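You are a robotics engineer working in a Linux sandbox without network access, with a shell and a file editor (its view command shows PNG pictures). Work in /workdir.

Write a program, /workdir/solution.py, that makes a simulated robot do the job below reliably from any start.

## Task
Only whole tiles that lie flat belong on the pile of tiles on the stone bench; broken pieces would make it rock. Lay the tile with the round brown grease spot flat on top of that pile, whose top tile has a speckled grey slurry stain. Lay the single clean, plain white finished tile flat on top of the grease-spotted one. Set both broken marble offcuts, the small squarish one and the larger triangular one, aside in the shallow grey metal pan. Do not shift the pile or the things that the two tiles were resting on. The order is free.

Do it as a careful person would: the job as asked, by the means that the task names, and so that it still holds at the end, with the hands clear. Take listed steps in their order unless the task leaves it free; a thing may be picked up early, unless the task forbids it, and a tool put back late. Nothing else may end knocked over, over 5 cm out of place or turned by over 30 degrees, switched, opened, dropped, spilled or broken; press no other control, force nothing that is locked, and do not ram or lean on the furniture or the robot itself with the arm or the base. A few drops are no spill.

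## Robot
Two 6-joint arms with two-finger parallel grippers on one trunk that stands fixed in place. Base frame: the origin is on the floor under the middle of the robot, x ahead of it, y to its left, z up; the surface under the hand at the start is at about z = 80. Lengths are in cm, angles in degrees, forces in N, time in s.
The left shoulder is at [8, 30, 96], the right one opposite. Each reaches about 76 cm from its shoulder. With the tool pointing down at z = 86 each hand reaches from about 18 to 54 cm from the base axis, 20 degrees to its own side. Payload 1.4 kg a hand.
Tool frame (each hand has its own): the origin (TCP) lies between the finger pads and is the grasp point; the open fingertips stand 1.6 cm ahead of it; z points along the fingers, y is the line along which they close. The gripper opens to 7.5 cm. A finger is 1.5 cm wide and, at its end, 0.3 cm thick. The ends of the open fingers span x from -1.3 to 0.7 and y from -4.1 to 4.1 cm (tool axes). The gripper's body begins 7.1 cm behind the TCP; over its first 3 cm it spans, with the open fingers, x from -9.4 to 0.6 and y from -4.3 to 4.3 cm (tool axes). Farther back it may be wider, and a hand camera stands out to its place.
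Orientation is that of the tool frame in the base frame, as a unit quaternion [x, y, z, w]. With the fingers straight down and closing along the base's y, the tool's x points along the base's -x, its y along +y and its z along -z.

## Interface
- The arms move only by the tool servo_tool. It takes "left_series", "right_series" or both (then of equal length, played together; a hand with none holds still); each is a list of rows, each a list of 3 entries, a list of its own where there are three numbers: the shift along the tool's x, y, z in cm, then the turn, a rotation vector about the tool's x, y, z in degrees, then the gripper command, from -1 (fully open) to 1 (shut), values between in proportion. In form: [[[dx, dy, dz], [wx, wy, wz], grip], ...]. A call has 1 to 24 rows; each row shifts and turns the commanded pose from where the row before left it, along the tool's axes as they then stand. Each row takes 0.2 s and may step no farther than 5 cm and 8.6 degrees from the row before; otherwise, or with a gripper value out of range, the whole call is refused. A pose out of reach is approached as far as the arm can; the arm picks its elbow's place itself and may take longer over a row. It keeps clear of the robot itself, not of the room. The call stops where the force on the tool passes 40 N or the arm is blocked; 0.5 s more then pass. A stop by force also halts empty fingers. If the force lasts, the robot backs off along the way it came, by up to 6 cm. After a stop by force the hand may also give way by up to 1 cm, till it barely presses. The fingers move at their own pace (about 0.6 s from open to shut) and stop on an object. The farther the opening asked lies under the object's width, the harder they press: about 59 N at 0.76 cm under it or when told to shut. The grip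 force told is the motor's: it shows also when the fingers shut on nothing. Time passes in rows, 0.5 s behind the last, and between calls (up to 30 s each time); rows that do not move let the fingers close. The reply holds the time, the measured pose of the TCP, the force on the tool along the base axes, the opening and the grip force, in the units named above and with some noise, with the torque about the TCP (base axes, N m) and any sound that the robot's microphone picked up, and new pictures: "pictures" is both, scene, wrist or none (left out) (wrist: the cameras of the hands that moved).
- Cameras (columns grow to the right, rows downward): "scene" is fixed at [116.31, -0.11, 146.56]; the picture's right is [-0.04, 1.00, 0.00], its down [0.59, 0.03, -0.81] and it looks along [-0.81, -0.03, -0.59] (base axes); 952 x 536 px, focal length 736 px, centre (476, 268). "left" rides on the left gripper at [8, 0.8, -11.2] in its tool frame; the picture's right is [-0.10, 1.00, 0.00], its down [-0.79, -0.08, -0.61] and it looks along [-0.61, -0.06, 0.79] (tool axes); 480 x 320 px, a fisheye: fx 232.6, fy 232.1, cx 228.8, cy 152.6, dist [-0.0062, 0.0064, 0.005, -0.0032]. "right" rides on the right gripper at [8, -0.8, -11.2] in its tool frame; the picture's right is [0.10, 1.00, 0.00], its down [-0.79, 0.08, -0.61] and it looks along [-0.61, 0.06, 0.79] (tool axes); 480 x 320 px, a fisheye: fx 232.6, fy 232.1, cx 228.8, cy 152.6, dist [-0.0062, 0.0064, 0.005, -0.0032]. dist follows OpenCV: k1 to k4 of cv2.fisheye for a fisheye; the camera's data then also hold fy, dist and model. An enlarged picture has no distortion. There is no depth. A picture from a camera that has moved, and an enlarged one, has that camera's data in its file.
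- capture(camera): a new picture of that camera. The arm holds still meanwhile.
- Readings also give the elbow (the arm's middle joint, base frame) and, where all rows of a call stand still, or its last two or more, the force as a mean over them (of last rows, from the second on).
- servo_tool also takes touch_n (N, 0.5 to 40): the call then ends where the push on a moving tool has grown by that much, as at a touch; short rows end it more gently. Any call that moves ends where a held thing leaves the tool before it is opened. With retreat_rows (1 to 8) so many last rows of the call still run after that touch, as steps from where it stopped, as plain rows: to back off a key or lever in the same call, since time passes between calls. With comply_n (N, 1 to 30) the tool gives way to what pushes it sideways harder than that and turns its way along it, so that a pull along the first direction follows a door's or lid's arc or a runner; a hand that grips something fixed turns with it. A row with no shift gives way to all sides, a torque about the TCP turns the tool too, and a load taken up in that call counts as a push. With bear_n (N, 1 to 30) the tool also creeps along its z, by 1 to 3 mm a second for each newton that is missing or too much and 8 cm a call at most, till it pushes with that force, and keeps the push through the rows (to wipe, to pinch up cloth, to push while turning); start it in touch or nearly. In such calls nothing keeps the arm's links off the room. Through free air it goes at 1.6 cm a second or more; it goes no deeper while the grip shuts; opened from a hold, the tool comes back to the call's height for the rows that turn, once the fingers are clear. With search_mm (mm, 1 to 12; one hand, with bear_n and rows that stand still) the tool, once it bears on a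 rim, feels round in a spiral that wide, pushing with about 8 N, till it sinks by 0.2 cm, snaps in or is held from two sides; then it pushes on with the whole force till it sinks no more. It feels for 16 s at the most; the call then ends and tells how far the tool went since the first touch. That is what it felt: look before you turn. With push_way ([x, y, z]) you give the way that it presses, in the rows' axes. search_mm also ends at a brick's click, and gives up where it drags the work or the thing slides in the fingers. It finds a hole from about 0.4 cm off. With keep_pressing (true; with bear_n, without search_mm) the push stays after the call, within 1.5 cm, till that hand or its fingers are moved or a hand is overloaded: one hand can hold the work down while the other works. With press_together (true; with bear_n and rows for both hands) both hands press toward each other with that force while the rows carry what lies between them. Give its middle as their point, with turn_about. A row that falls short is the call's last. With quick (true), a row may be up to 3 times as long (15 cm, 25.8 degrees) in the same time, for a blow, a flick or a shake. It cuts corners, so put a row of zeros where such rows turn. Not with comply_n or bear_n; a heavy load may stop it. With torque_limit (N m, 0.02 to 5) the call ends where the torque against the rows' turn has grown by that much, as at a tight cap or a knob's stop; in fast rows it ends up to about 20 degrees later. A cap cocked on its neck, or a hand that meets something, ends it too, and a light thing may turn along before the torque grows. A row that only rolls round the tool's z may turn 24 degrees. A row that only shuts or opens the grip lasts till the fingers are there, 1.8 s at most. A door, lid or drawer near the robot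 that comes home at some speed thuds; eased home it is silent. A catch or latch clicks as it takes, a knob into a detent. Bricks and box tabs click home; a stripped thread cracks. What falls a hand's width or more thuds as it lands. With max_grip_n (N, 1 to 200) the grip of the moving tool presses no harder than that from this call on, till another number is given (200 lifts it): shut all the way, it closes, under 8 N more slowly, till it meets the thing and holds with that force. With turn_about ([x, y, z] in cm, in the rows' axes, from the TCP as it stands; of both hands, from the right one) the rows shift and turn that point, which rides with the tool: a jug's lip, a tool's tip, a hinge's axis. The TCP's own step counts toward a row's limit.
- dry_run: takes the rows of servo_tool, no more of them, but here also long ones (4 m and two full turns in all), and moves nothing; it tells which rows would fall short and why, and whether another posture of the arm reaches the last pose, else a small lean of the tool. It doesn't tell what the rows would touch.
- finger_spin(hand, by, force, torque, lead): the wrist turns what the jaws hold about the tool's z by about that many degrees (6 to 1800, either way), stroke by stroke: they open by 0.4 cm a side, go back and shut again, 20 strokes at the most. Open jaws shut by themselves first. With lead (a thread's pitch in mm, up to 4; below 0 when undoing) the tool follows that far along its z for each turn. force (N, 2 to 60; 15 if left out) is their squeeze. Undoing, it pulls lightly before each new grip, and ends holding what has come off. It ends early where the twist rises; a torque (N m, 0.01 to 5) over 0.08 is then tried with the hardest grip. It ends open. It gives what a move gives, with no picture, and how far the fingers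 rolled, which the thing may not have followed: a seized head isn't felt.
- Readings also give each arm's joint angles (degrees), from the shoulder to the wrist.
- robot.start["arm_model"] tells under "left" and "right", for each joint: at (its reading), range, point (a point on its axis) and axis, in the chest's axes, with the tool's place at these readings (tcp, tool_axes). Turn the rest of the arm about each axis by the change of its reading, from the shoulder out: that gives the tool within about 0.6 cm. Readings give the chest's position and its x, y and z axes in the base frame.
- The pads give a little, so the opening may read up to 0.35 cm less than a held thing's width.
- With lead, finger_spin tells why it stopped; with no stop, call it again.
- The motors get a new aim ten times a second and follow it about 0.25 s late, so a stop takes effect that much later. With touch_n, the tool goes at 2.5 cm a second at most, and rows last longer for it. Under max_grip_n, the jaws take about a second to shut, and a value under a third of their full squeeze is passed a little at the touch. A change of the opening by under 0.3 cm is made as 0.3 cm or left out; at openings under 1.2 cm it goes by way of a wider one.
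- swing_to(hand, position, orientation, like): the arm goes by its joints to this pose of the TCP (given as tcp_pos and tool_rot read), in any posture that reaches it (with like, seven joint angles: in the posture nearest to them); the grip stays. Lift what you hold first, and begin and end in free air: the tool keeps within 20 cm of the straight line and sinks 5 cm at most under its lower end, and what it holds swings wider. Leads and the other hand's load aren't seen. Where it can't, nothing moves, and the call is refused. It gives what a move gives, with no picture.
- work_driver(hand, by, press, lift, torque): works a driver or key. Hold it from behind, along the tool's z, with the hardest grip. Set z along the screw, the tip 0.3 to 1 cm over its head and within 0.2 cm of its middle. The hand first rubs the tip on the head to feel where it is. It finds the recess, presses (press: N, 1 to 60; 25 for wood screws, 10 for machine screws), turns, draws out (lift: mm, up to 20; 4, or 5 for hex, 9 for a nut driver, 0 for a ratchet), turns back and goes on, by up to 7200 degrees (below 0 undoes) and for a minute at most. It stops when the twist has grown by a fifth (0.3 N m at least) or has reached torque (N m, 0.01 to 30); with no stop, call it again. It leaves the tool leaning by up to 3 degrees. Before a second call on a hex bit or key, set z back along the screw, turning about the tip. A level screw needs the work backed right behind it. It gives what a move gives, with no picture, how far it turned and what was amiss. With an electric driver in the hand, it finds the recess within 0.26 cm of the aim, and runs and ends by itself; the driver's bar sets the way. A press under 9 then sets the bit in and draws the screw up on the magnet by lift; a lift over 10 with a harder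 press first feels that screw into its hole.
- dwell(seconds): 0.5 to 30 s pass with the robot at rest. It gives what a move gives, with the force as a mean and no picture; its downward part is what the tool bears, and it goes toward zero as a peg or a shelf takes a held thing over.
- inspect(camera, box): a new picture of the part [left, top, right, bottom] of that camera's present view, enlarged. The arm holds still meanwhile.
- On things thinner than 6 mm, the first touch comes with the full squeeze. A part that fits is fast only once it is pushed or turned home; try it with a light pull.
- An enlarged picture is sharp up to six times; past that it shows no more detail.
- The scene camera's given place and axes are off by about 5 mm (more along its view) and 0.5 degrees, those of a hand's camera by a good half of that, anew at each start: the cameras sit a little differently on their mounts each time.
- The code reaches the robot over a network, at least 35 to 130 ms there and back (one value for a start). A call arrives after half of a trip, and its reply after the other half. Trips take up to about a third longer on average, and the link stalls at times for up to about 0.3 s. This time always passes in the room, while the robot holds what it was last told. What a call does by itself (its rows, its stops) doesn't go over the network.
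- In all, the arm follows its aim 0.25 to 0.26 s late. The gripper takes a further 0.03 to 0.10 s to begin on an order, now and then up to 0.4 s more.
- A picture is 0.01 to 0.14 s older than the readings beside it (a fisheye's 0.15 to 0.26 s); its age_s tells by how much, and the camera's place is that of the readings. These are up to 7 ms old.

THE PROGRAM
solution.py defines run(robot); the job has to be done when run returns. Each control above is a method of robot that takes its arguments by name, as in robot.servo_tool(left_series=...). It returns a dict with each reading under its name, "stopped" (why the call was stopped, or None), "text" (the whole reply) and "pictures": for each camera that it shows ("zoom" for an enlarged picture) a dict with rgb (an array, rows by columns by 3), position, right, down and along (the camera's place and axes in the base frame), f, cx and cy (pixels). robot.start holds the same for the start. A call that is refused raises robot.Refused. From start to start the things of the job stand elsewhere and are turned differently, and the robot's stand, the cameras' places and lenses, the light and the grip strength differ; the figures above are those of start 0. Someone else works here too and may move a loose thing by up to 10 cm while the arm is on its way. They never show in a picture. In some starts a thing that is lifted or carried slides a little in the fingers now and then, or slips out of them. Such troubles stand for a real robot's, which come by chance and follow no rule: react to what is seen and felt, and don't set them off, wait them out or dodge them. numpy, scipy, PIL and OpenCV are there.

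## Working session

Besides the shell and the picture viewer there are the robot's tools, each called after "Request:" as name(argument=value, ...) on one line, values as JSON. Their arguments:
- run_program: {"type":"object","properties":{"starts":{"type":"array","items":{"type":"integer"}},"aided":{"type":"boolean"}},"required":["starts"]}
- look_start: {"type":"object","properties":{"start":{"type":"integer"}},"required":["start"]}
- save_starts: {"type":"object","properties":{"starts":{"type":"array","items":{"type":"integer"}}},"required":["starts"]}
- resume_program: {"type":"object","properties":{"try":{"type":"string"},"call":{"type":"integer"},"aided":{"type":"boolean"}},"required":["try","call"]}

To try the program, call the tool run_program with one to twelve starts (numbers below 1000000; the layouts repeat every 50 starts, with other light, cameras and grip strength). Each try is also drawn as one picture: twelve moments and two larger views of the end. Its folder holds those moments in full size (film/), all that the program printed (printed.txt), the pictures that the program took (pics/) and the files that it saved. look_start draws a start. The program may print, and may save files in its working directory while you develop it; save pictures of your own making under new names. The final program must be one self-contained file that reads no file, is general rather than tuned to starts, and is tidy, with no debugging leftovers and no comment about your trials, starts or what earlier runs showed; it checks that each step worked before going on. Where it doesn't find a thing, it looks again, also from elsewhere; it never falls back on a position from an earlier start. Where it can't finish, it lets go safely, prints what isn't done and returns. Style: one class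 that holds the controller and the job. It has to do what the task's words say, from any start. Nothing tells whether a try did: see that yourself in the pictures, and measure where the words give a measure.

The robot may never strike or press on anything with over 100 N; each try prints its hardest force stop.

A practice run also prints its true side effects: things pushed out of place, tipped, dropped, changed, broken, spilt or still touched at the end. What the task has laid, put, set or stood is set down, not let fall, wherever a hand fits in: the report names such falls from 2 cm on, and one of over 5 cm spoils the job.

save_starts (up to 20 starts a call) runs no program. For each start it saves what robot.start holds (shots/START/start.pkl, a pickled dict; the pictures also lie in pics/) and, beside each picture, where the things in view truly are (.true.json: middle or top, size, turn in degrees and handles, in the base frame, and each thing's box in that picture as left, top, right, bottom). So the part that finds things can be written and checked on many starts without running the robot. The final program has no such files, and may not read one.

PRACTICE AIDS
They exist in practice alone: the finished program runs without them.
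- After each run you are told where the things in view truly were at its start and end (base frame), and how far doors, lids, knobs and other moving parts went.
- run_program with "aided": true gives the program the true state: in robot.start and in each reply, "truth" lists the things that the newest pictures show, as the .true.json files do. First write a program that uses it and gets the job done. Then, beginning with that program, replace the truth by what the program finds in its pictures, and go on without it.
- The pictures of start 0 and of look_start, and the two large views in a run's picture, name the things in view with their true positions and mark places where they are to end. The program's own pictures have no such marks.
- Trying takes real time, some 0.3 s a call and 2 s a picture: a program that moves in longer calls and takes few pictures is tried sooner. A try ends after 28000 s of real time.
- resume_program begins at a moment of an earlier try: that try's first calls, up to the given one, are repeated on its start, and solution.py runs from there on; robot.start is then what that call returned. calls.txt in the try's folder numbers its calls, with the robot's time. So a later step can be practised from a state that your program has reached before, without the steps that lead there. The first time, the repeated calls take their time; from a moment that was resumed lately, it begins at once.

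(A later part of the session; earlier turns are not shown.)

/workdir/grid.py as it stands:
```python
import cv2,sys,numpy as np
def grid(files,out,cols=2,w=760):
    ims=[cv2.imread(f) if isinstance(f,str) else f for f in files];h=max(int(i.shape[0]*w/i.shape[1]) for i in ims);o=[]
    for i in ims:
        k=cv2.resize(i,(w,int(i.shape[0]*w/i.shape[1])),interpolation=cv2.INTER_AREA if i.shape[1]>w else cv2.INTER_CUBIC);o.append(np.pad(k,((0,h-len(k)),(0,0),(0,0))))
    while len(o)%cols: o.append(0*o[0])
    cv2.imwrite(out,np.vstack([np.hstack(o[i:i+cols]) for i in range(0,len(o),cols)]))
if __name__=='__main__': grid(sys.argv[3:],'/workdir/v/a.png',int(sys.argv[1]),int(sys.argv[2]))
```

```bash
cd /workdir; cut -c1-230 runs/009_start0/dev.txt | head -170
```

```text
 reach left call 1 [28.34 30.17 99.3 ] miss [-0.13  0.01 -0.43  0.12  0.76  0.  ] F [0.4, -0.7, -3.3] w 7.49
 reach right call 2 [ 37.69 -29.91  99.13] miss [-0.08 -0.1  -0.66  0.11  0.76 -0.  ] F [1.6, 0.4, -2.2] w 7.49
 reach left call 4 [ 30.  44. 102.] miss [ 0.07  0.03  0.37  0.06 -0.51  0.07] F [-1.1, -2.0, -2.7] w 7.49
 reach right call 6 [ 30. -44. 102.] miss [ 0.01 -0.06  0.2  -0.14 -0.38 -0.09] F [3.2, -3.4, 3.7] w 7.49
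 obs 7 s  face 1.00 
 obs 8 s  face 0.82 
 obs 9 s  face 0.99 
 reach left call 11 [ 44.  20. 108.] miss [ 0.05  0.04  0.16  0.1  -0.23  0.28] F [-7.8, 2.7, -6.6] w 7.49
 obs 12 l d1.4 face 0.88  | face 0.90  | face 1.00 
 reach left call 14 [ 37.   9. 103.] miss [-0.09 -0.01  0.06  0.15 -0.06 -0.1 ] F [0.8, -0.1, 1.2] w 7.49
 obs 15 l d0.5 face 1.00  | face 0.93  | face 1.00 
 reach left call 17 [ 34.  30. 101.] miss [-0.01  0.1   0.08  0.03 -0.07  0.4 ] F [3.2, -0.4, 1.3] w 7.49
 obs 18 l d0.4 face 1.00  | face 0.92  | face 0.70 
 reach left call 20 [ 30.  44. 102.] miss [ 0.02  0.01 -0.05  0.04 -0.27 -0.23] F [4.9, 1.2, 1.6] w 7.49
 reach right call 22 [ 44. -20. 108.] miss [ 0.11  0.04  0.15  0.15 -0.21  0.13] F [-5.3, -1.8, -3.6] w 7.49
 obs 23 r d0.3 face 0.96  | face 0.95  | face 1.00 
 reach right call 25 [ 37.  -9. 103.] miss [-0.13 -0.09 -0.19 -0.42  0.29  0.06] F [-3.9, -3.0, -1.5] w 7.49
 obs 26 r d0.2 face 1.00  | face 0.28  | face 0.99 
 reach right call 28 [ 34. -30. 101.] miss [-0.09  0.04 -0.23 -0.2   0.4  -0.15] F [1.2, 1.0, -0.3] w 7.49
 obs 29 r d0.2 face 1.00  | face 0.97  | face 0.81 
FIND pan 29 7 True [ 0.   -0.25  0.  ]/3.0
FIND triangular offcut 29 7 True [0.5 0.1 0. ]/-2.0
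FIND small offcut 29 7 True [-0.3  0.2  0. ]/3.0
 obs 30 s  rack 0.78 [ 0.11 -0.77 -0.06]/0.1
 obs 31 s  wheel 0.70 [-0.28  0.16  0.04]/0.1
## attempt 31 t=29 ['triangular offcut']
## take_offcut 31 t=29 ['triangular offcut']
 reach right call 33 [ 48.98 -37.46  91.25] miss [ 0.19 -0.03  0.33  0.05 -0.69 -0.1 ] F [4.0, -0.1, 2.4] w 7.49
 obs 34 r d0.3 grea 0.66 [-0.11 -0.03 -0.01]/0.2
 obs 34 r d0.1 rack 0.72 [ 0.17 -0.76 -0.05]/0.2
 obs 34 r d0.1 tria 1.00 [ 0.58 -0.22  0.01]/-0.4
 reach right call 36 [ 48.98 -36.85  85.84] miss [-0.14  0.09 -0.2   0.07  0.42  0.06] F [-2.5, 0.2, 0.4] w 7.49
 obs 37 r d0.1 grea 1.00 [-0.14  0.03 -0.11]/0.2 | pile 1.00 [-0.19  0.09 -0.12]/0.1
 obs 37 r d0.1 rack 0.87 [ 0.07 -0.7  -0.06]/0.0
 obs 37 r d0.0 tria 0.00 [4.16 7.56 0.01]/-0.4
Setback: the triangular offcut is not where it was
## review 38 t=49 []
 reach right call 40 [ 30. -44. 102.] miss [-0.03 -0.06  0.16 -0.36 -0.03 -0.07] F [2.4, -0.7, 2.1] w 7.49
 reach left call 42 [ 44.  20. 108.] miss [ 0.04  0.03  0.03 -0.03 -0.   -0.08] F [-4.4, 2.2, -5.1] w 7.49
 obs 43 l d0.2 grea 0.91 [-0.25  0.06 -0.11]/0.2 | fini 0.96 [-0.34  0.21 -0.02]/0.2 | pile 1.00 [-0.2   0.1  -0.12]/0.1
 obs 43 l d0.0 rack 0.95 [ 0.1  -0.65 -0.05]/-0.3
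 obs 43 l d0.0 wheel 0.77 [-0.33  0.21  0.04]/0.1
 obs 43 l d0.0 tria 0.28 [4.15 7.55 0.01]/-0.4
 reach left call 45 [ 37.   9. 103.] miss [-0.06  0.01  0.14  0.03 -0.24 -0.2 ] F [1.5, -1.3, 0.2] w 7.49
 obs 46 l d0.1 grea 1.00 [-0.25  0.13 -0.13]/0.1 | fini 0.94 [-0.27  0.21 -0.04]/0.0 | pile 1.00 [-0.18  0.1  -0.14]/0.1
 obs 46 l d0.0 wheel 0.92 [-0.32  0.22  0.04]/0.1
 obs 46 l d0.0 tria 0.15 [4.16 7.56 0.01]/-0.5
 obs 46 l d0.0 smal 0.97 [-0.37  0.29  0.  ]/1.6
 reach left call 48 [ 34.  30. 101.] miss [-0.08  0.05 -0.02 -0.28  0.16 -0.18] F [4.8, -0.5, 1.7] w 7.49
 obs 49 l d0.1 grea 0.99 [-0.25  0.13 -0.12]/0.1 | fini 0.95 [-0.23  0.19 -0.04]/-0.0 | pile 0.59 [-0.17  0.08 -0.13]/0.1
 obs 49 l d0.0 rack 0.91 [ 0.13 -0.67 -0.06]/-0.3
 obs 49 l d0.0 wheel 0.95 [-0.31  0.19  0.04]/0.1
 obs 49 l d0.0 tria 0.32 [4.17 7.56 0.01]/-0.5
 obs 49 l d0.0 smal 1.00 [-0.39  0.26  0.01]/1.5
 reach left call 51 [ 30.  44. 102.] miss [-0.04 -0.01  0.12 -0.02 -0.16 -0.12] F [-1.7, -1.5, -0.1] w 7.49
 reach right call 53 [ 44. -20. 108.] miss [-0.04 -0.01 -0.12 -0.08  0.35 -0.39] F [-4.3, -1.8, -3.9] w 7.49
 obs 54 r d0.1 grea 0.95 [-0.17  0.09 -0.14]/-0.1 | fini 0.96 [-0.25  0.19 -0.05]/0.0 | pile 1.00 [-0.15  0.08 -0.14]/0.1
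 obs 54 r d0.0 rack 0.75 [ 0.14 -0.71 -0.07]/0.1
 obs 54 r d0.0 wheel 0.97 [-0.22  0.19  0.04]/0.1
 obs 54 r d0.0 smal 1.00 [-0.33  0.25  0.  ]/1.4
 reach right call 56 [ 37.  -9. 103.] miss [ 0.04 -0.14 -0.06  0.04 -0.04 -0.04] F [3.7, 0.6, 2.2] w 7.49
 obs 57 r d0.1 grea 1.00 [-0.19  0.1  -0.11]/-0.1 | fini 0.67 [-0.29  0.19 -0.01]/0.0 | pile 0.99 [-0.18  0.09 -0.11]/0.1
 obs 57 r d0.0 rack 0.78 [ 0.1  -0.71 -0.06]/0.3
 obs 57 r d0.0 tria 0.05 [4.15 7.55 0.02]/-0.5
 obs 57 r d0.0 smal 1.00 [-0.32  0.24  0.  ]/1.3
 reach right call 59 [ 34. -30. 101.] miss [-0.14  0.13 -0.01  0.04  0.24 -0.31] F [0.8, 1.1, -0.1] w 7.49
 obs 60 r d0.1 grea 0.96 [-0.2   0.08 -0.11]/0.0 | fini 0.90 [-0.31  0.17 -0.02]/0.0 | pile 0.77 [-0.2   0.07 -0.11]/0.1
 obs 60 r d0.0 rack 0.86 [ 0.08 -0.73 -0.06]/0.2
 obs 60 r d0.0 wheel 1.00 [-0.26  0.17  0.04]/0.1
 obs 60 r d0.0 tria 0.02 [4.13 7.53 0.01]/-0.5
 obs 60 r d0.0 smal 1.00 [-0.33  0.22 -0.01]/1.3
 reach right call 62 [ 30. -44. 102.] miss [-0.08  0.08 -0.02  0.14 -0.22 -0.05] F [1.6, -2.8, 2.2] w 7.49
 obs 63 s  grea 0.97 [-0.18  0.04 -0.11]/0.1 | fini 0.94 [-0.31  0.23 -0.01]/0.0 | pile 0.99 [-0.19  0.07 -0.11]/0.1
 obs 63 s  rack 0.78 [ 0.09 -0.76 -0.05]/0.2
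 obs 63 s  wheel 0.89 [-0.28  0.2   0.04]/0.1
 obs 63 s  tria 0.13 [4.15 7.51 0.02]/-0.4
 obs 63 s  smal 1.00 [-0.32  0.26 -0.02]/0.9
FIND pan 63 7 True [-0.75  0.    0.  ]/0.0
FIND triangular offcut 63 7 True [ 0.7 -0.1  0. ]/-2.0
## take_offcut 63 t=77 ['triangular offcut']
 reach right call 65 [ 45.44 -44.12  91.25] miss [ 0.07  0.17  0.06  0.1  -0.11  0.04] F [-1.8, -0.3, -0.8] w 7.49
 obs 66 r d0.1 tria 0.93 [ 0.45  0.14 -0.  ]/0.2
 reach right call 68 [ 45.18 -43.72  85.83] miss [-0.05  0.15 -0.    0.14  0.35  0.15] F [5.3, -3.4, -1.5] w 7.49
 obs 69 r d0.4 tria 1.00 [0.49 0.17 0.03]/0.2
 reach right call 71 [ 45.22 -43.7   83.86] miss [-0.1   0.01  0.   -0.17  0.09 -0.18] F [-0.9, 0.6, 1.3] w 7.49
 obs 72 r d0.2 tria 0.98 [0.45 0.12 0.01]/0.1
 reach right call 76 [ 45.18 -43.74  81.84] miss [-0.1   0.04 -0.13 -0.02 -0.01  0.02] F [-2.3, 1.4, 1.6] w 7.49
 obs 77 r d0.2 tria 0.85 [0.45 0.1  0.02]/0.1
 reach right call 78 [ 45.18 -43.77  81.85] miss [-0.01  0.05 -0.04 -0.07  0.08  0.22] F [-4.9, 2.5, 0.6] w 7.49
 grip right call 82 0.0 -> 4.8 59.4 moved [ 0.   -0.07 -0.01  0.26 -0.07 -0.08] F [0.3, 1.5, 0.6]
 reach right call 83 [ 45.16 -43.79  85.78] miss [-0.38  0.22 -1.37  0.6   1.58  0.11] F [-2.8, 1.2, -3.5] w 4.8
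 obs 84 r d0.0 tria 1.00 [0.55 0.14 0.01]/0.0 tilt 1.1/2
 reach right call 86 [ 41.21 -10.83  86.1 ] miss [ 0.14 -0.06  0.27 -0.13 -0.39 -0.29] F [5.2, 2.9, 0.3] w 4.8
 obs 87 r d0.2 grea 0.96 [-0.13  0.04 -0.11]/0.1
 obs 87 r d0.0 rack 0.55 [ 0.13 -0.77 -0.05]/0.2
 obs 87 r d0.0 tria 1.00 [0.32 0.13 0.19]/-0.4
FIND pan 88 1 False False
 reach left call 90 [ 44.  20. 108.] miss [ 0.15 -0.07  0.05  0.13 -0.1  -0.07] F [0.5, 0.9, 0.5] w 7.49
 reach left call 93 [ 37.   9. 103.] miss [ 0.06 -0.09 -0.15  0.27  0.34 -0.08] F [2.3, -2.0, 2.4] w 7.49
 reach left call 96 [ 34.  30. 101.] miss [-0.12 -0.09 -0.22 -0.13  0.23 -0.28] F [1.4, -0.7, -0.1] w 7.49
 reach left call 99 [ 30.  44. 102.] miss [-0.12  0.11 -0.06 -0.27  0.01  0.02] F [1.6, 2.7, 2.3] w 7.49
FIND pan 100 4 True [-0.75  0.25  0.  ]/3.0
## set_offcut_down 100 t=119 ['triangular offcut']
 reach right call 102 [41.26 -9.74 86.11] miss [-0.12 -0.04 -0.27 -0.32  0.28  0.09] F [-2.5, -1.5, -0.2] w 4.8
 reach right call 104 [41.26 -9.74 84.11] miss [ 0.1   0.03 -0.19  0.04 -0.19 -0.12] F [0.0, 0.2, 0.3] w 4.8
 reach right call 107 [41.26 -9.74 82.11] miss [-0.08 -0.05  0.2  -0.14 -0.04 -0.13] F [-5.7, -2.9, 3.7] w 4.8
 grip right call 109 6.199999999999999 -> 6.18 0.1 moved [-0.03 -0.03  0.1   0.   -0.   -0.  ] F [0.1, -0.1, -0.3]
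 reach right call 110 [41.26 -9.74 86.11] miss [-0.15 -0.03 -1.92 -0.48  1.66  0.28] F [-3.1, -2.1, -2.6] w 6.18
 reach right call 111 [41.21 -8.85 91.54] miss [ 0.29 -0.05  0.37  0.61 -0.56  0.16] F [6.3, 3.1, 0.9] w 6.18
 obs 112 r d0.3 grea 0.87 [-0.09  0.03 -0.12]/0.1 | pile 0.00 [-0.11  0.06 -0.11]/0.2
 obs 112 r d0.0 tria 0.75 [ 0.33  0.   -0.2 ]/-0.5
## attempt 112 t=133 ['small offcut']
## take_offcut 112 t=133 ['small offcut']
 reach right call 114 [46.   12.16 90.15] miss [ 0.07  0.1   0.17  0.43 -0.04  0.  ] F [-1.6, -0.7, 0.6] w 5.18
 obs 115 r d0.3 fini 0.79 [-0.27  0.23  0.  ]/0.1 | pile 0.95 [-0.11  0.08 -0.11]/0.2
 obs 115 r d0.1 wheel 0.97 [-0.21  0.21  0.04]/0.1
 obs 115 r d0.0 smal 1.00 [-0.26  0.26 -0.03]/0.9
 reach right call 117 [46.92 15.32 85.76] miss [ 0.1   0.17  0.14  0.34 -0.21  0.09] F [-4.4, -5.5, -0.6] w 5.18
 obs 118 r d0.0 wheel 1.00 [-0.21  0.2   0.04]/0.1
 obs 118 r d0.1 smal 1.00 [-0.27  0.26 -0.03]/0.9
 reach right call 121 [46.91 15.33 83.76] miss [-0.15 -0.1  -0.7  -0.45  0.42 -0.02] F [-3.3, -3.5, -2.7] w 5.18
 obs 122 r d0.0 wheel 1.00 [-0.2   0.2   0.04]/0.1
 obs 122 r d0.0 smal 0.22 [-0.27  0.26 -0.03]/0.9
Setback: the small offcut is not where it was
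 grip right call 124 7.18 -> 7.2 0.1 moved [-0.31  0.29  0.09  0.33  0.16  0.41] F [3.1, 3.0, -0.6]
## review 125 t=152 []
 reach right call 127 [ 30. -44. 102.] miss [ 0.16 -0.09  0.1   0.3  -0.4  -0.06] F [2.4, -2.0, 2.0] w 7.2
 reach left call 129 [ 44.  20. 108.] miss [-0.03 -0.07 -0.03  0.1  -0.35 -0.04] F [-3.6, 2.1, -3.2] w 7.49
 obs 130 l d0.1 grea 0.90 [-0.21  0.16 -0.11]/0.4 | fini 0.95 [-0.44  0.22 -0.  ]/0.4 | pile 1.00 [-0.32  0.19 -0.11]/1.1
 obs 130 l d0.0 rack 0.91 [ 0.2  -0.74 -0.05]/0.1
 obs 130 l d0.0 wheel 0.77 [-0.21  0.21  0.04]/0.1
 obs 130 l d0.0 tria 1.00 [ 0.63 -0.07 -0.18]/-0.2
 reach left call 132 [ 37.   9. 103.] miss [ 0.05 -0.04  0.05  0.14  0.28  0.12] F [-1.9, 3.7, -2.3] w 7.49
 obs 133 l d0.0 grea 0.92 [-0.25  0.17 -0.12]/0.3 | fini 0.96 [-0.42  0.21 -0.02]/0.3 | pile 1.00 [-0.33  0.19 -0.12]/1.1
 obs 133 l d0.0 wheel 0.88 [-0.23  0.23  0.04]/0.1
 obs 133 l d0.0 smal 0.97 [-0.39  0.31 -0.04]/0.6
 obs 133 l d0.0 tria 0.98 [ 0.62 -0.08 -0.17]/-0.0
 reach left call 135 [ 34.  30. 101.] miss [-0.12 -0.05 -0.13 -0.16  0.21  0.09] F [1.8, 0.2, -0.6] w 7.49
 obs 136 l d0.1 grea 1.00 [-0.27  0.21 -0.12]/0.2 | fini 0.97 [-0.38  0.19 -0.02]/0.2 | pile 0.58 [-0.33  0.19 -0.12]/1.1
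 obs 136 l d0.0 rack 0.89 [ 0.18 -0.73 -0.07]/0.1
 obs 136 l d0.0 wheel 1.00 [-0.23  0.22  0.04]/0.1
 obs 136 l d0.0 smal 0.69 [-0.4   0.29 -0.04]/0.7
 obs 136 l d0.0 tria 1.00 [ 0.62 -0.08 -0.15]/-0.0
 reach left call 138 [ 30.  44. 102.] miss [-0.09  0.04  0.01  0.1  -0.02 -0.16] F [3.3, 2.0, 1.1] w 7.49
 reach right call 140 [ 44. -20. 108.] miss [ 0.06 -0.08  0.18  0.02  0.03 -0.3 ] F [3.7, 0.7, 3.7] w 7.2
 obs 141 r d0.2 grea 0.97 [-0.19  0.17 -0.13]/0.0 | fini 1.00 [-0.43  0.19 -0.03]/0.3 | pile 1.00 [-0.32  0.18 -0.13]/1.1
 obs 141 r d0.0 rack 0.76 [ 0.21 -0.74 -0.08]/0.2
 obs 141 r d0.0 wheel 0.97 [-0.24  0.22  0.04]/0.1
 obs 141 r d0.0 smal 1.00 [-0.35  0.28 -0.05]/0.7
 reach right call 143 [ 37.  -9. 103.] miss [-0.02  0.01  0.   -0.23  0.16  0.02] F [-3.9, -3.2, -2.0] w 7.2
 obs 144 r d0.1 grea 1.00 [-0.18  0.17 -0.13]/-0.0 | fini 0.38 [-0.41  0.19 -0.03]/0.3 | pile 0.99 [-0.32  0.19 -0.12]/1.1
 obs 144 r d0.0 rack 0.80 [ 0.2  -0.73 -0.08]/0.3
 obs 144 r d0.0 smal 1.00 [-0.35  0.3  -0.05]/0.6
 obs 144 r d0.0 tria 0.76 [ 0.63 -0.06 -0.15]/-0.1
 reach right call 146 [ 34. -30. 101.] miss [ 0.01  0.08 -0.08 -0.03  0.31 -0.16] F [2.8, 0.6, 1.4] w 7.2
 obs 147 r d0.1 grea 1.00 [-0.16  0.16 -0.13]/0.0 | fini 0.96 [-0.42  0.19 -0.03]/0.3 | pile 0.90 [-0.32  0.18 -0.12]/1.1
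 obs 147 r d0.0 rack 0.90 [ 0.19 -0.74 -0.08]/0.3
 obs 147 r d0.0 wheel 1.00 [-0.27  0.22  0.04]/0.1
 obs 147 r d0.0 smal 1.00 [-0.34  0.29 -0.06]/0.6
 obs 147 r d0.1 tria 1.00 [ 0.59 -0.   -0.1 ]/-0.1
 reach right call 149 [ 30. -44. 102.] miss [-0.03  0.1  -0.06  0.3  -0.22  0.14] F [3.0, -1.0, 2.3] w 7.2
 obs 150 s  grea 0.80 [-0.13  0.08 -0.15]/0.0 | fini 0.84 [-0.34  0.24 -0.05]/0.1 | pile 0.54 [-0.3   0.17 -0.14]/1.1
 obs 150 s  rack 0.80 [ 0.19 -0.76 -0.09]/0.2
 obs 150 s  wheel 0.92 [-0.26  0.22  0.04]/0.1
 obs 150 s  smal 1.00 [-0.31  0.29 -0.09]/0.4
 obs 150 s  tria 1.00 [ 0.58 -0.04 -0.09]/-0.1
FIND pan 150 7 True [-0.75  0.25  0.  ]/3.0
## take_offcut 150 t=182 ['small offcut']
 reach left call 152 [43.88 17.43 90.51] miss [ 0.07  0.05 -0.03 -0.   -0.06 -0.07] F [-0.2, 1.0, 1.7] w 5.5
 obs 153 l d0.1 grea 0.89 [-0.13  0.08 -0.15]/0.0 | fini 0.98 [-0.34  0.24 -0.05]/0.1 | pile 0.98 [-0.31  0.18 -0.14]/1.1
```

```bash
cd /workdir; cut -c1-200 runs/009_start0/dev.txt | tail -n +171 | awk '/^## review/{r=1} /^## (take|att|lay|push|rel|set)/{r=0} !r||/^##|FIND|Setb/' | head -190
```

```text
 obs 153 l d0.0 rack 0.54 [ 0.19 -0.75 -0.09]/0.3
 obs 153 l d0.1 wheel 1.00 [-0.26  0.2   0.04]/0.1
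 obs 153 l d0.1 smal 1.00 [-0.31  0.28 -0.08]/0.3
 obs 153 l d0.0 tria 1.00 [ 0.58 -0.04 -0.1 ]/-0.2
 reach left call 155 [46.33 16.19 85.76] miss [ 0.02  0.06 -0.04  0.01 -0.25 -0.02] F [-4.2, 1.4, -0.3] w 5.5
 obs 156 l d0.2 grea 0.84 [-0.13  0.08 -0.15]/0.0 | fini 0.88 [-0.34  0.23 -0.04]/0.1
 obs 156 l d0.0 rack 0.85 [ 0.17 -0.75 -0.09]/0.2
 obs 156 l d0.1 wheel 0.97 [-0.24  0.2   0.04]/0.1
 obs 156 l d0.0 smal 1.00 [-0.3   0.28 -0.08]/0.2
 obs 156 l d0.0 tria 1.00 [ 0.6  -0.03 -0.09]/-0.1
 reach left call 159 [46.34 16.2  83.75] miss [-0.24 -0.01 -0.27  0.17  0.38 -0.09] F [-6.9, 3.8, -0.3] w 5.5
 obs 160 l d0.0 grea 0.58 [-0.12  0.08 -0.15]/0.0 | fini 0.56 [-0.34  0.23 -0.03]/0.1
 obs 160 l d0.0 rack 0.85 [ 0.16 -0.76 -0.08]/0.1
 obs 160 l d0.0 wheel 1.00 [-0.24  0.2   0.04]/0.1
 obs 160 l d0.0 smal 0.91 [-0.3   0.29 -0.09]/0.2
 obs 160 l d0.0 tria 1.00 [ 0.61 -0.03 -0.09]/-0.1
 reach left call 164 [46.34 16.2  81.75] miss [-0.11  0.03 -0.2  -0.15  0.23  0.04] F [-1.5, 1.5, -0.4] w 5.5
 obs 165 l d0.0 grea 0.57 [-0.12  0.08 -0.15]/0.0
 obs 165 l d0.0 rack 1.00 [ 0.15 -0.76 -0.08]/0.1
 obs 165 l d0.1 wheel 0.88 [-0.24  0.2   0.04]/0.1
 obs 165 l d0.0 smal 0.09 [-0.3   0.28 -0.09]/0.2
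 obs 165 l d0.1 tria 0.93 [ 0.62 -0.02 -0.09]/-0.1
Setback: the small offcut is not where it was
 grip left call 167 7.5 -> 7.49 0.0 moved [-0.    0.02 -0.    0.32 -0.07  0.09] F [1.1, 1.2, 0.2]
## review 168 t=206 []
FIND pan 191 7 True [-0.75  0.25  0.  ]/3.0
## take_offcut 191 t=229 ['small offcut']
 reach left call 193 [43.88 17.43 90.51] miss [-0.15  0.1  -0.24 -0.02  0.04  0.11] F [0.2, 0.7, 1.8] w 5.5
 obs 194 l d0.1 grea 0.89 [-0.12  0.08 -0.15]/0.2 | fini 1.00 [-0.29  0.18 -0.04]/0.4 | pile 0.95 [-0.3   0.18 -0.13]/1.0
 obs 194 l d0.0 rack 0.50 [ 0.16 -0.75 -0.08]/0.2
 obs 194 l d0.1 wheel 1.00 [-0.27  0.21 -0.06]/0.1
 obs 194 l d0.1 smal 1.00 [-0.3   0.27 -0.08]/0.4
 obs 194 l d0.0 tria 1.00 [ 0.59 -0.02 -0.08]/-0.0
 reach left call 196 [46.34 16.18 85.75] miss [-0.09 -0.02 -0.07 -0.02  0.16 -0.14] F [-2.5, 0.2, 0.0] w 5.5
 obs 197 l d0.0 grea 0.75 [-0.12  0.08 -0.15]/0.2 | fini 0.70 [-0.29  0.18 -0.04]/0.4
 obs 197 l d0.0 rack 0.85 [ 0.15 -0.75 -0.09]/0.2
 obs 197 l d0.0 wheel 0.97 [-0.27  0.21 -0.06]/0.1
 obs 197 l d0.1 smal 1.00 [-0.29  0.26 -0.08]/0.5
 obs 197 l d0.0 tria 0.98 [ 0.6  -0.02 -0.08]/0.0
 reach left call 200 [46.35 16.17 83.76] miss [ 0.07 -0.03 -0.3   0.07  0.17  0.04] F [3.0, -3.1, -0.9] w 5.5
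 obs 201 l d0.0 grea 0.53 [-0.12  0.08 -0.16]/0.2 | fini 0.47 [-0.29  0.18 -0.04]/0.4
 obs 201 l d0.0 rack 1.00 [ 0.14 -0.75 -0.09]/0.1
 obs 201 l d0.1 wheel 1.00 [-0.27  0.21 -0.06]/0.1
 obs 201 l d0.1 smal 0.94 [-0.29  0.26 -0.08]/0.5
 obs 201 l d0.1 tria 1.00 [ 0.61 -0.02 -0.08]/0.1
 reach left call 205 [46.35 16.17 81.76] miss [-0.12 -0.07 -0.06  0.04  0.21  0.08] F [1.9, -0.7, 1.5] w 5.5
 obs 206 l d0.0 grea 0.55 [-0.12  0.08 -0.16]/0.2
 obs 206 l d0.0 rack 0.92 [ 0.13 -0.75 -0.08]/0.1
 obs 206 l d0.0 wheel 0.96 [-0.27  0.21 -0.06]/0.1
 obs 206 l d0.0 smal 0.84 [-0.29  0.25 -0.08]/0.5
 obs 206 l d0.0 tria 0.93 [ 0.62 -0.02 -0.08]/0.1
 reach left call 208 [46.36 16.16 81.75] miss [-0.1   0.06 -0.07 -0.08  0.21  0.08] F [-4.2, 0.6, 2.4] w 5.5
 grip left call 212 0.0 -> 2.56 59.1 moved [ 0.17 -0.02  0.01  0.09 -0.39 -0.19] F [-3.5, 0.8, 0.7]
 reach left call 213 [46.43 16.2  85.78] miss [-0.17  0.12 -1.13  0.23  1.11 -0.02] F [4.3, -2.2, -3.6] w 2.56
 obs 214 l d0.0 grea 0.84 [-0.11  0.08 -0.16]/0.2 | fini 0.48 [-0.29  0.18 -0.04]/0.4
 obs 214 l d0.0 rack 1.00 [ 0.12 -0.75 -0.08]/0.1
 obs 214 l d0.1 wheel 0.97 [-0.27  0.22 -0.06]/0.1
 obs 214 l d0.0 smal 0.07 [-0.04  0.41  0.01]/2.5 tilt 1.2/1
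 obs 214 l d0.1 tria 1.00 [ 0.62 -0.02 -0.08]/0.1
 obs 215 l d0.0 grea 0.80 [-0.11  0.08 -0.16]/0.2 | fini 0.48 [-0.29  0.18 -0.04]/0.4
 obs 215 l d0.0 rack 1.00 [ 0.12 -0.75 -0.08]/0.0
 obs 215 l d0.0 wheel 1.00 [-0.27  0.22 -0.06]/0.1
 obs 215 l d0.0 smal 0.04 [-0.07  0.39  0.01]/2.5 tilt 1.2/1
 obs 215 l d0.0 tria 0.98 [ 0.63 -0.02 -0.08]/0.2
 reach left call 217 [37.46 -5.27 86.08] miss [ 0.14 -0.2   0.29 -0.35 -0.7   0.05] F [-4.7, 6.1, 0.4] w 2.56
 obs 218 l d0.1 grea 0.76 [-0.11  0.08 -0.16]/0.2 | fini 0.85 [-0.29  0.18 -0.03]/0.4 | pile 0.67 [-0.3   0.18 -0.14]/1.0
 obs 218 l d0.2 rack 0.94 [ 0.11 -0.75 -0.08]/0.0
 obs 218 l d0.1 wheel 0.97 [-0.27  0.21 -0.06]/0.1
 obs 218 l d0.0 smal 0.37 [-0.07  0.26  0.02]/2.7 tilt 1.1/1
 obs 218 l d0.0 tria 0.52 [ 0.63 -0.02 -0.08]/0.2
 obs 219 l d0.0 grea 0.76 [-0.11  0.09 -0.17]/0.3 | fini 0.87 [-0.28  0.17 -0.03]/0.4 | pile 0.70 [-0.29  0.17 -0.14]/1.0
 obs 219 l d0.1 rack 0.91 [ 0.1  -0.74 -0.07]/0.1
 obs 219 l d0.0 wheel 0.97 [-0.26  0.21 -0.06]/0.1
 obs 219 l d0.0 smal 0.56 [-0.15  0.04 -0.03]/1.7 tilt 2.4/1
 obs 219 l d0.1 tria 0.75 [ 0.63 -0.02 -0.09]/0.2
FIND pan 220 1 True [-0.5  -0.25  0.  ]/0.0
## set_offcut_down 220 t=261 ['small offcut']
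 reach left call 222 [37.94 -5.44 86.06] miss [ 0.03 -0.01 -0.28 -0.15  0.07  0.16] F [3.2, -3.7, 0.3] w 2.56
 reach left call 224 [37.94 -5.44 84.06] miss [-0.11  0.22 -0.38  0.75  0.44 -0.05] F [-2.1, 3.9, 1.2] w 2.56
 reach left call 227 [37.94 -5.44 82.06] miss [ 0.05  0.03  0.07  0.04 -0.39 -0.03] F [-2.2, 4.0, 1.4] w 2.56
 grip left call 229 3.96 -> 3.97 0.0 moved [ 0.03  0.02  0.04 -0.14 -0.11  0.08] F [0.4, -0.8, 0.8]
 reach left call 230 [37.94 -5.44 86.06] miss [-0.25  0.51 -1.67  1.66  1.26  0.1 ] F [-1.9, 1.1, -4.1] w 3.97
 reach left call 231 [34.96 -5.33 90.68] miss [ 0.11 -0.06 -0.13 -0.21  0.54 -0.55] F [0.0, 0.2, -2.5] w 3.97
 obs 232 l d0.0 grea 0.90 [-0.11  0.09 -0.17]/0.3 | fini 0.81 [-0.29  0.17 -0.03]/0.4 | pile 0.92 [-0.29  0.17 -0.14]/1.0
 obs 232 l d0.0 rack 0.90 [ 0.09 -0.75 -0.07]/0.1
 obs 232 l d0.0 wheel 0.95 [-0.26  0.21 -0.06]/0.1
 obs 232 l d0.0 smal 1.00 [-0.04  0.15 -0.17]/-0.0
 obs 232 l d0.0 tria 0.89 [ 0.61 -0.03 -0.09]/0.2
## attempt 232 t=274 ['grease-spotted tile']
## take_tile 232 t=274 ['grease-spotted tile']
 reach left call 234 [ 47.52 -11.95  95.32] miss [ 0.06  0.02  0.38 -0.39 -0.49  0.05] F [0.3, -1.7, 0.9] w 3.17
 obs 235 l d0.1 grea 0.86 [-0.12  0.09 -0.18]/0.3 | fini 0.52 [-0.31  0.17 -0.04]/0.4
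 obs 235 l d0.0 rack 0.10 [ 0.08 -0.75 -0.08]/0.1
 obs 235 l d0.1 smal 1.00 [-0.13  0.17 -0.13]/0.3
 obs 235 l d0.1 tria 1.00 [ 0.64 -0.03 -0.12]/0.2
 reach left call 239 [ 47.56 -11.96  87.3 ] miss [ 0.01  0.01 -0.15 -0.08  0.02  0.11] F [-1.4, 1.4, 0.7] w 3.17
 obs 240 l d0.0 grea 0.75 [-0.1   0.08 -0.2 ]/0.3
 obs 240 l d0.0 rack 0.00 [ 0.1  -0.75 -0.1 ]/0.1
 obs 240 l d0.0 smal 0.15 [-0.16  0.17 -0.1 ]/0.3
 obs 240 l d0.0 tria 0.36 [ 0.64 -0.03 -0.12]/0.2
 reach left call 244 [ 51.98 -11.15  87.3 ] miss [ 0.12 -0.22  0.27 -0.73 -0.71 -0.33] F [-1.6, -3.2, -0.6] w 3.14
 obs 245 l d0.0 grea 0.67 [-1.9   0.28 -0.2 ]/4.3
 obs 245 l d0.0 rack 0.45 [-1.4  -0.55 -0.1 ]/4.1
 obs 245 l d0.0 tria 0.52 [ 0.65 -0.03 -0.12]/0.2
 grip left call 251 0.0 -> 0.96 59.1 moved [ 0.12  0.2  -0.47  0.97  0.68  0.21] F [-3.3, 0.0, 1.9]
 bear left call 252 1.0 moved [ 0.69  0.09  0.38 -0.96 -0.4   0.75] F [-4.7, 4.0, -3.7] 58.7
## lay_tile 252 t=305 ['grease-spotted tile']
 reach left call 254 [ 52.93 -11.09  95.85] miss [ 0.2   0.07 -0.46  1.24  0.67  0.21] F [4.9, -5.8, -7.5] w 0.96
 obs 255 l d0.1 fini 0.00 [-0.28  0.16 -0.06]/0.4 | pile 0.95 [-0.28  0.17 -0.17]/1.0
 obs 255 l d0.0 rack 0.06 [-1.69 -0.55 -0.1 ]/6.1
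 obs 255 l d0.0 grea 0.74 [-2.01  0.    0.55]/4.6 tilt 0.3/4
 obs 255 l d0.0 tria 1.00 [ 0.65 -0.03 -0.11]/0.2
 obs 256 s  grea 0.50 [-2.01 -0.    0.55]/4.6 tilt 0.3/4
 obs 257 l d0.0 fini 0.00 [-0.28  0.16 -0.06]/0.4 | pile 0.95 [-0.28  0.17 -0.17]/1.0
 obs 257 l d0.0 rack 0.03 [-1.69 -0.55 -0.1 ]/6.1
 obs 257 l d0.0 grea 0.77 [-1.81  0.03  0.56]/5.1 tilt 0.1/4
 obs 257 l d0.0 tria 1.00 [ 0.65 -0.03 -0.11]/0.3
 obs 258 s  grea 0.51 [-1.81  0.02  0.56]/5.1 tilt 0.1/4
 reach left call 260 [49.13  9.12 95.93] miss [ 0.02  0.17 -0.03 -0.09  0.1   0.13] F [4.9, -4.5, -9.5] w 0.96
 obs 261 l d0.0 pile 0.26 [-0.28  0.17 -0.17]/1.0
 obs 261 l d0.0 grea 0.48 [-1.73  0.12  0.75]/4.1 tilt 5.1/9
 obs 261 l d0.1 wheel 1.00 [-0.27  0.2  -0.06]/0.1
 obs 262 s  grea 0.49 [-1.67  0.06  0.79]/4.0 tilt 5.0/9
 obs 263 l d0.0 pile 0.28 [-0.29  0.17 -0.17]/1.0
 obs 263 l d0.0 grea 0.72 [-2.59  0.13  0.78]/1.3 tilt 1.8/9
 obs 263 l d0.0 wheel 1.00 [-0.26  0.2  -0.06]/0.1
 obs 264 s  grea 0.47 [-2.62  0.16  0.77]/1.3 tilt 1.9/9
 reach left call 268 [49.03  8.79 92.94] miss [-0.04 -0.05  0.23 -0.29 -0.32  0.04] F [-0.6, 0.9, -3.3] w 0.96
 obs 269 l d0.0 pile 0.04 [-0.28  0.17 -0.17]/1.0
 obs 269 l d0.0 grea 0.67 [-2.95 -0.21  0.51]/1.2 tilt 0.4/7
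 obs 269 l d0.0 wheel 1.00 [-0.26  0.2  -0.06]/0.1
 obs 270 s  grea 0.47 [-2.96 -0.2   0.51]/1.2 tilt 0.4/7
 obs 271 l d0.0 pile 0.04 [-0.28  0.17 -0.17]/1.0
 obs 271 l d0.0 grea 0.71 [-3.1  -0.17  0.56]/-5.7 tilt 1.6/7
 obs 271 l d0.0 wheel 1.00 [-0.26  0.2  -0.06]/0.1
 obs 272 s  grea 0.45 [-3.1  -0.17  0.56]/-5.7 tilt 1.6/7
 reach left call 276 [49.01  8.02 91.42] miss [ 0.16  0.04  0.42 -1.1  -0.98  0.48] F [2.3, -1.5, -4.0] w 0.96
## release_tile 276 t=323 ['grease-spotted tile', np.float64(91.82544431996666), np.float64(0.0)]
 bear left call 277 0.0 moved [-0.42  0.37 -0.71  2.08  1.78 -0.32] F [2.6, -2.2, 2.6] 58.9
 grip left call 278 1.6 -> 1.57 1.5 moved [-0.21  0.2  -0.27  0.12  0.32  0.03] F [0.8, 0.1, 2.1]
 reach left call 279 [49.17  8.07 91.84] miss [-0.41  0.32 -0.95  1.59  1.67  0.21] F [-1.8, 1.9, 3.7] w 1.57
 grip left call 280 2.258486469314468 -> 2.27 0.6 moved [ 0.01  0.03 -0.3   0.18  0.57  0.04] F [-1.5, 2.0, 1.9]
 reach left call 281 [49.17  8.07 91.84] miss [-0.26  0.16 -0.71  1.04  1.14 -0.06] F [-2.4, 1.8, 1.1] w 2.27
 grip left call 282 3.187975707547833 -> 3.17 0.0 moved [ 0.03  0.03 -0.06  0.34  0.06  0.11] F [-1.0, 1.4, 3.0]
 reach left call 283 [49.17  8.07 91.84] miss [ 0.04  0.09 -0.35  0.55  0.4   0.05] F [-1.8, 1.1, 0.3] w 3.17
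 grip left call 284 4.5 -> 4.45 0.1 moved [ 0.05 -0.1  -0.05 -0.25  0.08  0.11] F [0.6, -0.1, -2.5]
 reach left call 285 [49.17  8.07 91.84] miss [ 0.04 -0.19 -0.18 -0.    0.18 -0.16] F [1.0, 0.2, -5.2] w 4.45
 reach left call 287 [44.94  6.52 91.84] miss [-0.08  0.    0.05 -0.05  0.02 -0.22] F [2.9, -1.4, -2.9] w 4.45
 reach left call 289 [44.94  6.52 99.84] miss [-0.14  0.06 -0.04  0.25  0.28  0.32] F [-0.4, 0.8, -1.6] w 4.45
 obs 290 s  grea 0.44 [-2.97 -0.01 -0.17]/-2.8
## push_tile 290 t=337 ['grease-spotted tile']
 reach left call 292 [43.6   5.45 96.52] miss [ 0.1  -0.15  0.28 -0.57 -0.28  0.06] F [1.0, -1.6, 1.8] w 7.46
 obs 293 l d0.1 grea 0.35 [-2.97 -0.01 -0.17]/-2.8 | fini 0.88 [-0.28  0.16 -0.06]/0.4 | pile 0.05 [-0.19  0.17 -0.18]/1.0
 obs 293 l d0.0 rack 0.44 [-1.7  -0.55 -0.09]/6.1
 obs 293 l d0.1 wheel 0.89 [-0.27  0.21 -0.06]/0.1
 obs 293 l d0.2 tria 1.00 [ 0.65 -0.03 -0.11]/0.3
Setback: the grease-spotted tile is not where it was
## review 294 t=344 []
FIND pan 317 7 True [-1.   0.5  0. ]/3.0
FIND grease-spotted tile 317 7 True [ 1.6 -0.3  1.5]/1.0
## take_tile 317 t=366 ['grease-spotted tile']
Setback: no way to pinch the grease-spotted tile
## review 318 t=383 []
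FIND pan 341 7 True [-0.75  0.25  0.  ]/3.0
## push_tile 342 t=407 ['grease-spotted tile']
 reach left call 344 [46.44  4.94 96.62] miss [ 0.29 -0.61  0.4  -0.56 -0.86 -0.03] F [3.9, -3.2, 2.7] w 7.46
 obs 345 l d0.2 fini 0.61 [-0.26  0.13 -0.05]/0.3 | pile 1.00 [-0.22  0.13 -0.15]/1.0 | grea 0.76 [-0.14  0.12 -0.07]/0.5
 obs 345 l d0.0 rack 0.47 [-1.74 -0.57 -0.07]/6.1
 obs 345 l d0.0 wheel 0.95 [-0.31  0.19 -0.06]/0.1
 reach left call 348 [46.44  4.94 91.62] miss [-0.13 -0.02 -0.34  0.31  0.3  -0.21] F [-3.6, 3.1, -1.3] w 7.46
 obs 349 l d0.1 fini 0.83 [-0.26  0.14 -0.05]/0.3 | grea 0.88 [-0.15  0.12 -0.07]/0.5
 obs 349 l d0.0 rack 0.31 [-1.74 -0.57 -0.07]/6.1
 obs 349 l d0.0 wheel 0.97 [-0.31  0.19 -0.06]/0.1
 obs 349 l d0.1 tria 0.95 [ 0.57 -0.05 -0.09]/-0.0
 reach left call 352 [49.5   5.15 91.54] miss [ 0.21 -0.05  0.04 -0.27 -0.   -0.17] F [-6.6, 3.8, -1.9] w 7.46
 reach left call 353 [46.44  4.94 91.61] miss [ 0.83 -0.03 -0.54 -0.05 -0.7   0.15] F [7.1, -3.8, 0.4] w 7.46
 reach left call 354 [46.44  4.94 96.61] miss [-0.34  0.09 -0.58  0.64  0.29  0.05] F [-1.0, 1.2, -2.8] w 7.46
 obs 355 l d0.0 fini 0.86 [-0.28  0.14 -0.04]/0.3 | pile 0.16 [-0.33  0.14 -0.15]/1.0 | grea 0.71 [-0.11  0.13 -0.14]/-0.9
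 obs 355 l d0.0 rack 0.47 [-1.75 -0.56 -0.06]/6.1
 obs 355 l d0.0 wheel 0.95 [-0.32  0.2  -0.06]/0.1
 obs 355 l d0.1 tria 0.92 [ 0.57 -0.05 -0.08]/-0.0
 obs 356 s  grea 1.00 [-0.11  0.07 -0.12]/0.0
## attempt 356 t=424 ['finished tile']
## take_tile 356 t=424 ['finished tile']
 reach left call 358 [ 45.17  24.27 101.96] miss [-0.04 -0.   -0.03 -0.21 -0.03 -0.07] F [0.0, -1.0, 3.5] w 5.47
 obs 359 l d0.2 fini 0.95 [-0.26  0.15 -0.05]/0.3 | grea 0.86 [-0.11  0.07 -0.12]/0.0
 obs 359 l d0.0 wheel 1.00 [-0.31  0.2  -0.06]/0.1
 obs 359 l d0.0 smal 1.00 [-0.22  0.19 -0.04]/-0.0
 reach left call 363 [45.25 23.29 93.95] miss [ 0.07 -0.09  0.16 -0.22 -0.52 -0.13] F [0.6, -0.3, 1.3] w 5.47
 obs 364 l d0.1 fini 0.89 [-0.26  0.15 -0.05]/0.4 | grea 0.90 [-0.1   0.07 -0.12]/-0.0
```

```bash
cd /workdir; ls runs/009_start0 | head -100 | tr '\n' ' '; cd runs/009_start0; python ../../grid.py 2 760 o0115_right.jpg o0118_right.jpg o0122_right.jpg o0087_right.jpg
```

```text
calls.txt dev.txt film film.png log.pkl o0007_scene.jpg o0008_scene.jpg o0009_scene.jpg o0012_left.jpg o0015_left.jpg o0018_left.jpg o0023_right.jpg o0026_right.jpg o0029_right.jpg o0030_scene.jpg o0031_scene.jpg o0034_right.jpg o0037_right.jpg o0043_left.jpg o0046_left.jpg o0049_left.jpg o0054_right.jpg o0057_right.jpg o0060_right.jpg o0063_scene.jpg o0066_right.jpg o0069_right.jpg o0072_right.jpg o0077_right.jpg o0084_right.jpg o0087_right.jpg o0112_right.jpg o0115_right.jpg o0118_right.jpg o0122_right.jpg o0130_left.jpg o0133_left.jpg o0136_left.jpg o0141_right.jpg o0144_right.jpg o0147_right.jpg o0150_scene.jpg o0153_left.jpg o0156_left.jpg o0160_left.jpg o0165_left.jpg o0171_left.jpg o0174_left.jpg o0177_left.jpg o0182_right.jpg o0185_right.jpg o0188_right.jpg o0191_scene.jpg o0194_left.jpg o0197_left.jpg o0201_left.jpg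 o0206_left.jpg o0214_left.jpg o0215_left.jpg o0218_left.jpg o0219_left.jpg o0232_left.jpg o0235_left.jpg o0240_left.jpg o0245_left.jpg o0255_left.jpg o0256_scene.jpg o0257_left.jpg o0258_scene.jpg o0261_left.jpg o0262_scene.jpg o0263_left.jpg o0264_scene.jpg o0269_left.jpg o0270_scene.jpg o0271_left.jpg o0272_scene.jpg o0290_scene.jpg o0293_left.jpg o0297_left.jpg o0300_left.jpg o0303_left.jpg o0308_right.jpg o0311_right.jpg o0314_right.jpg o0317_scene.jpg o0321_left.jpg o0324_left.jpg o0327_left.jpg o0332_right.jpg o0335_right.jpg o0338_right.jpg o0341_scene.jpg o0342_scene.jpg o0345_left.jpg o0349_left.jpg o0355_left.jpg o0356_scene.jpg o0359_left.jpg o0364_left.jpg 
```

View /workdir/v/a.png

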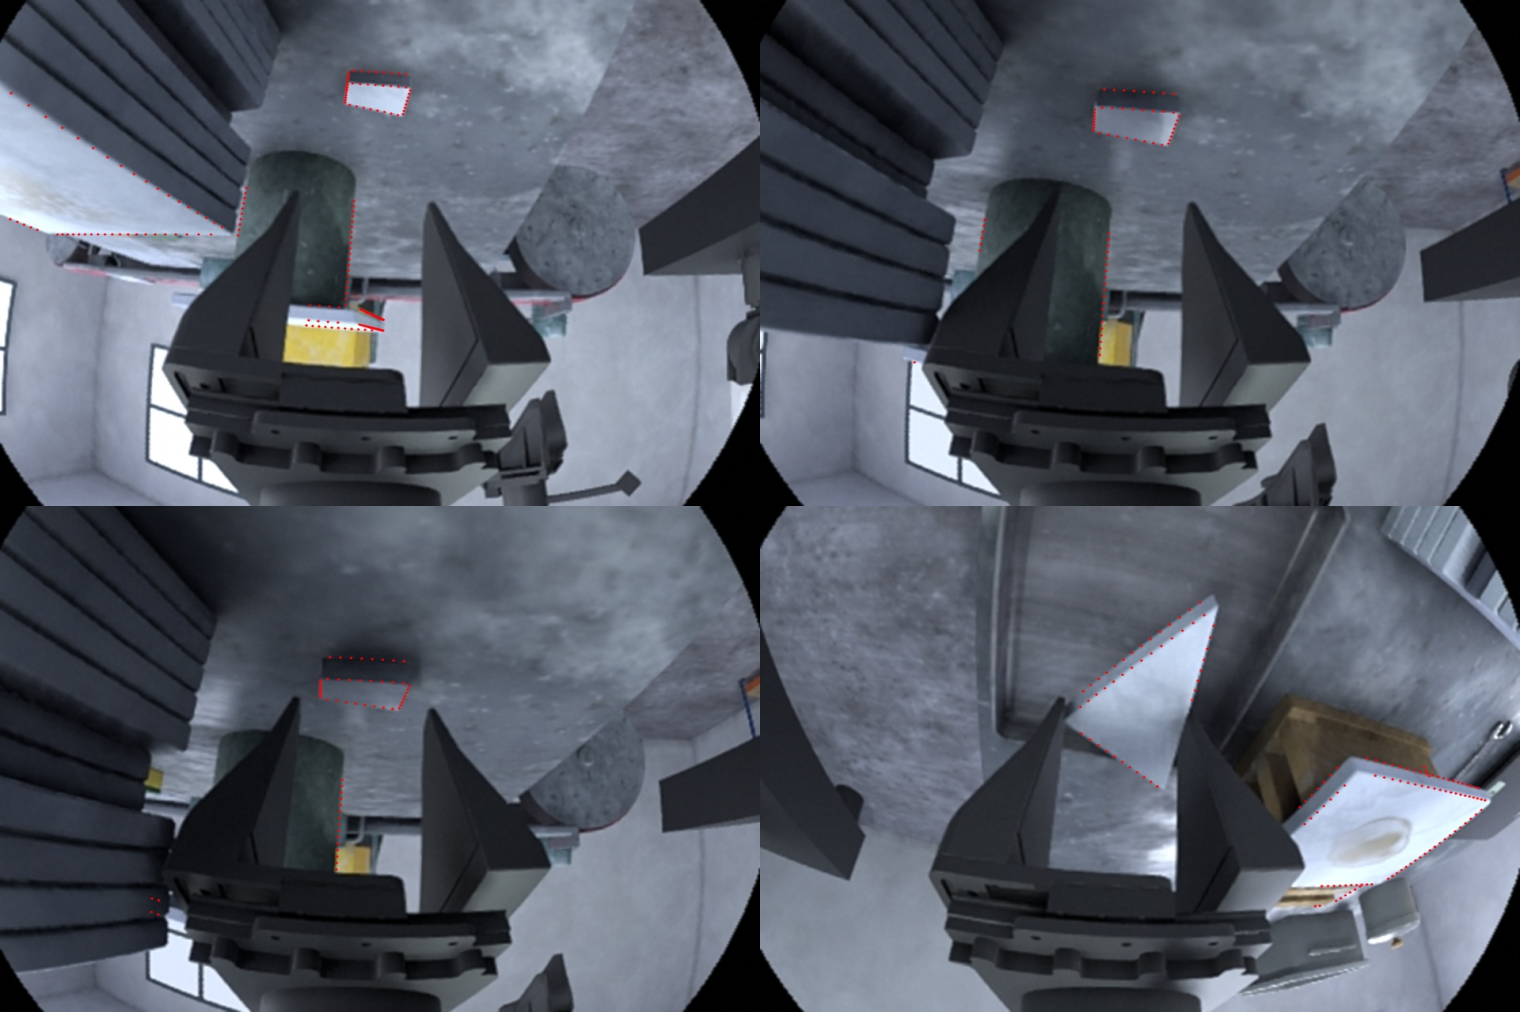

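```bash
cd /workdir/runs/009_start0; python ../../grid.py 2 800 o0030_scene.jpg o0054_right.jpg o0060_right.jpg o0046_left.jpg o0235_left.jpg o0240_left.jpg
```

```text
(no output)
```

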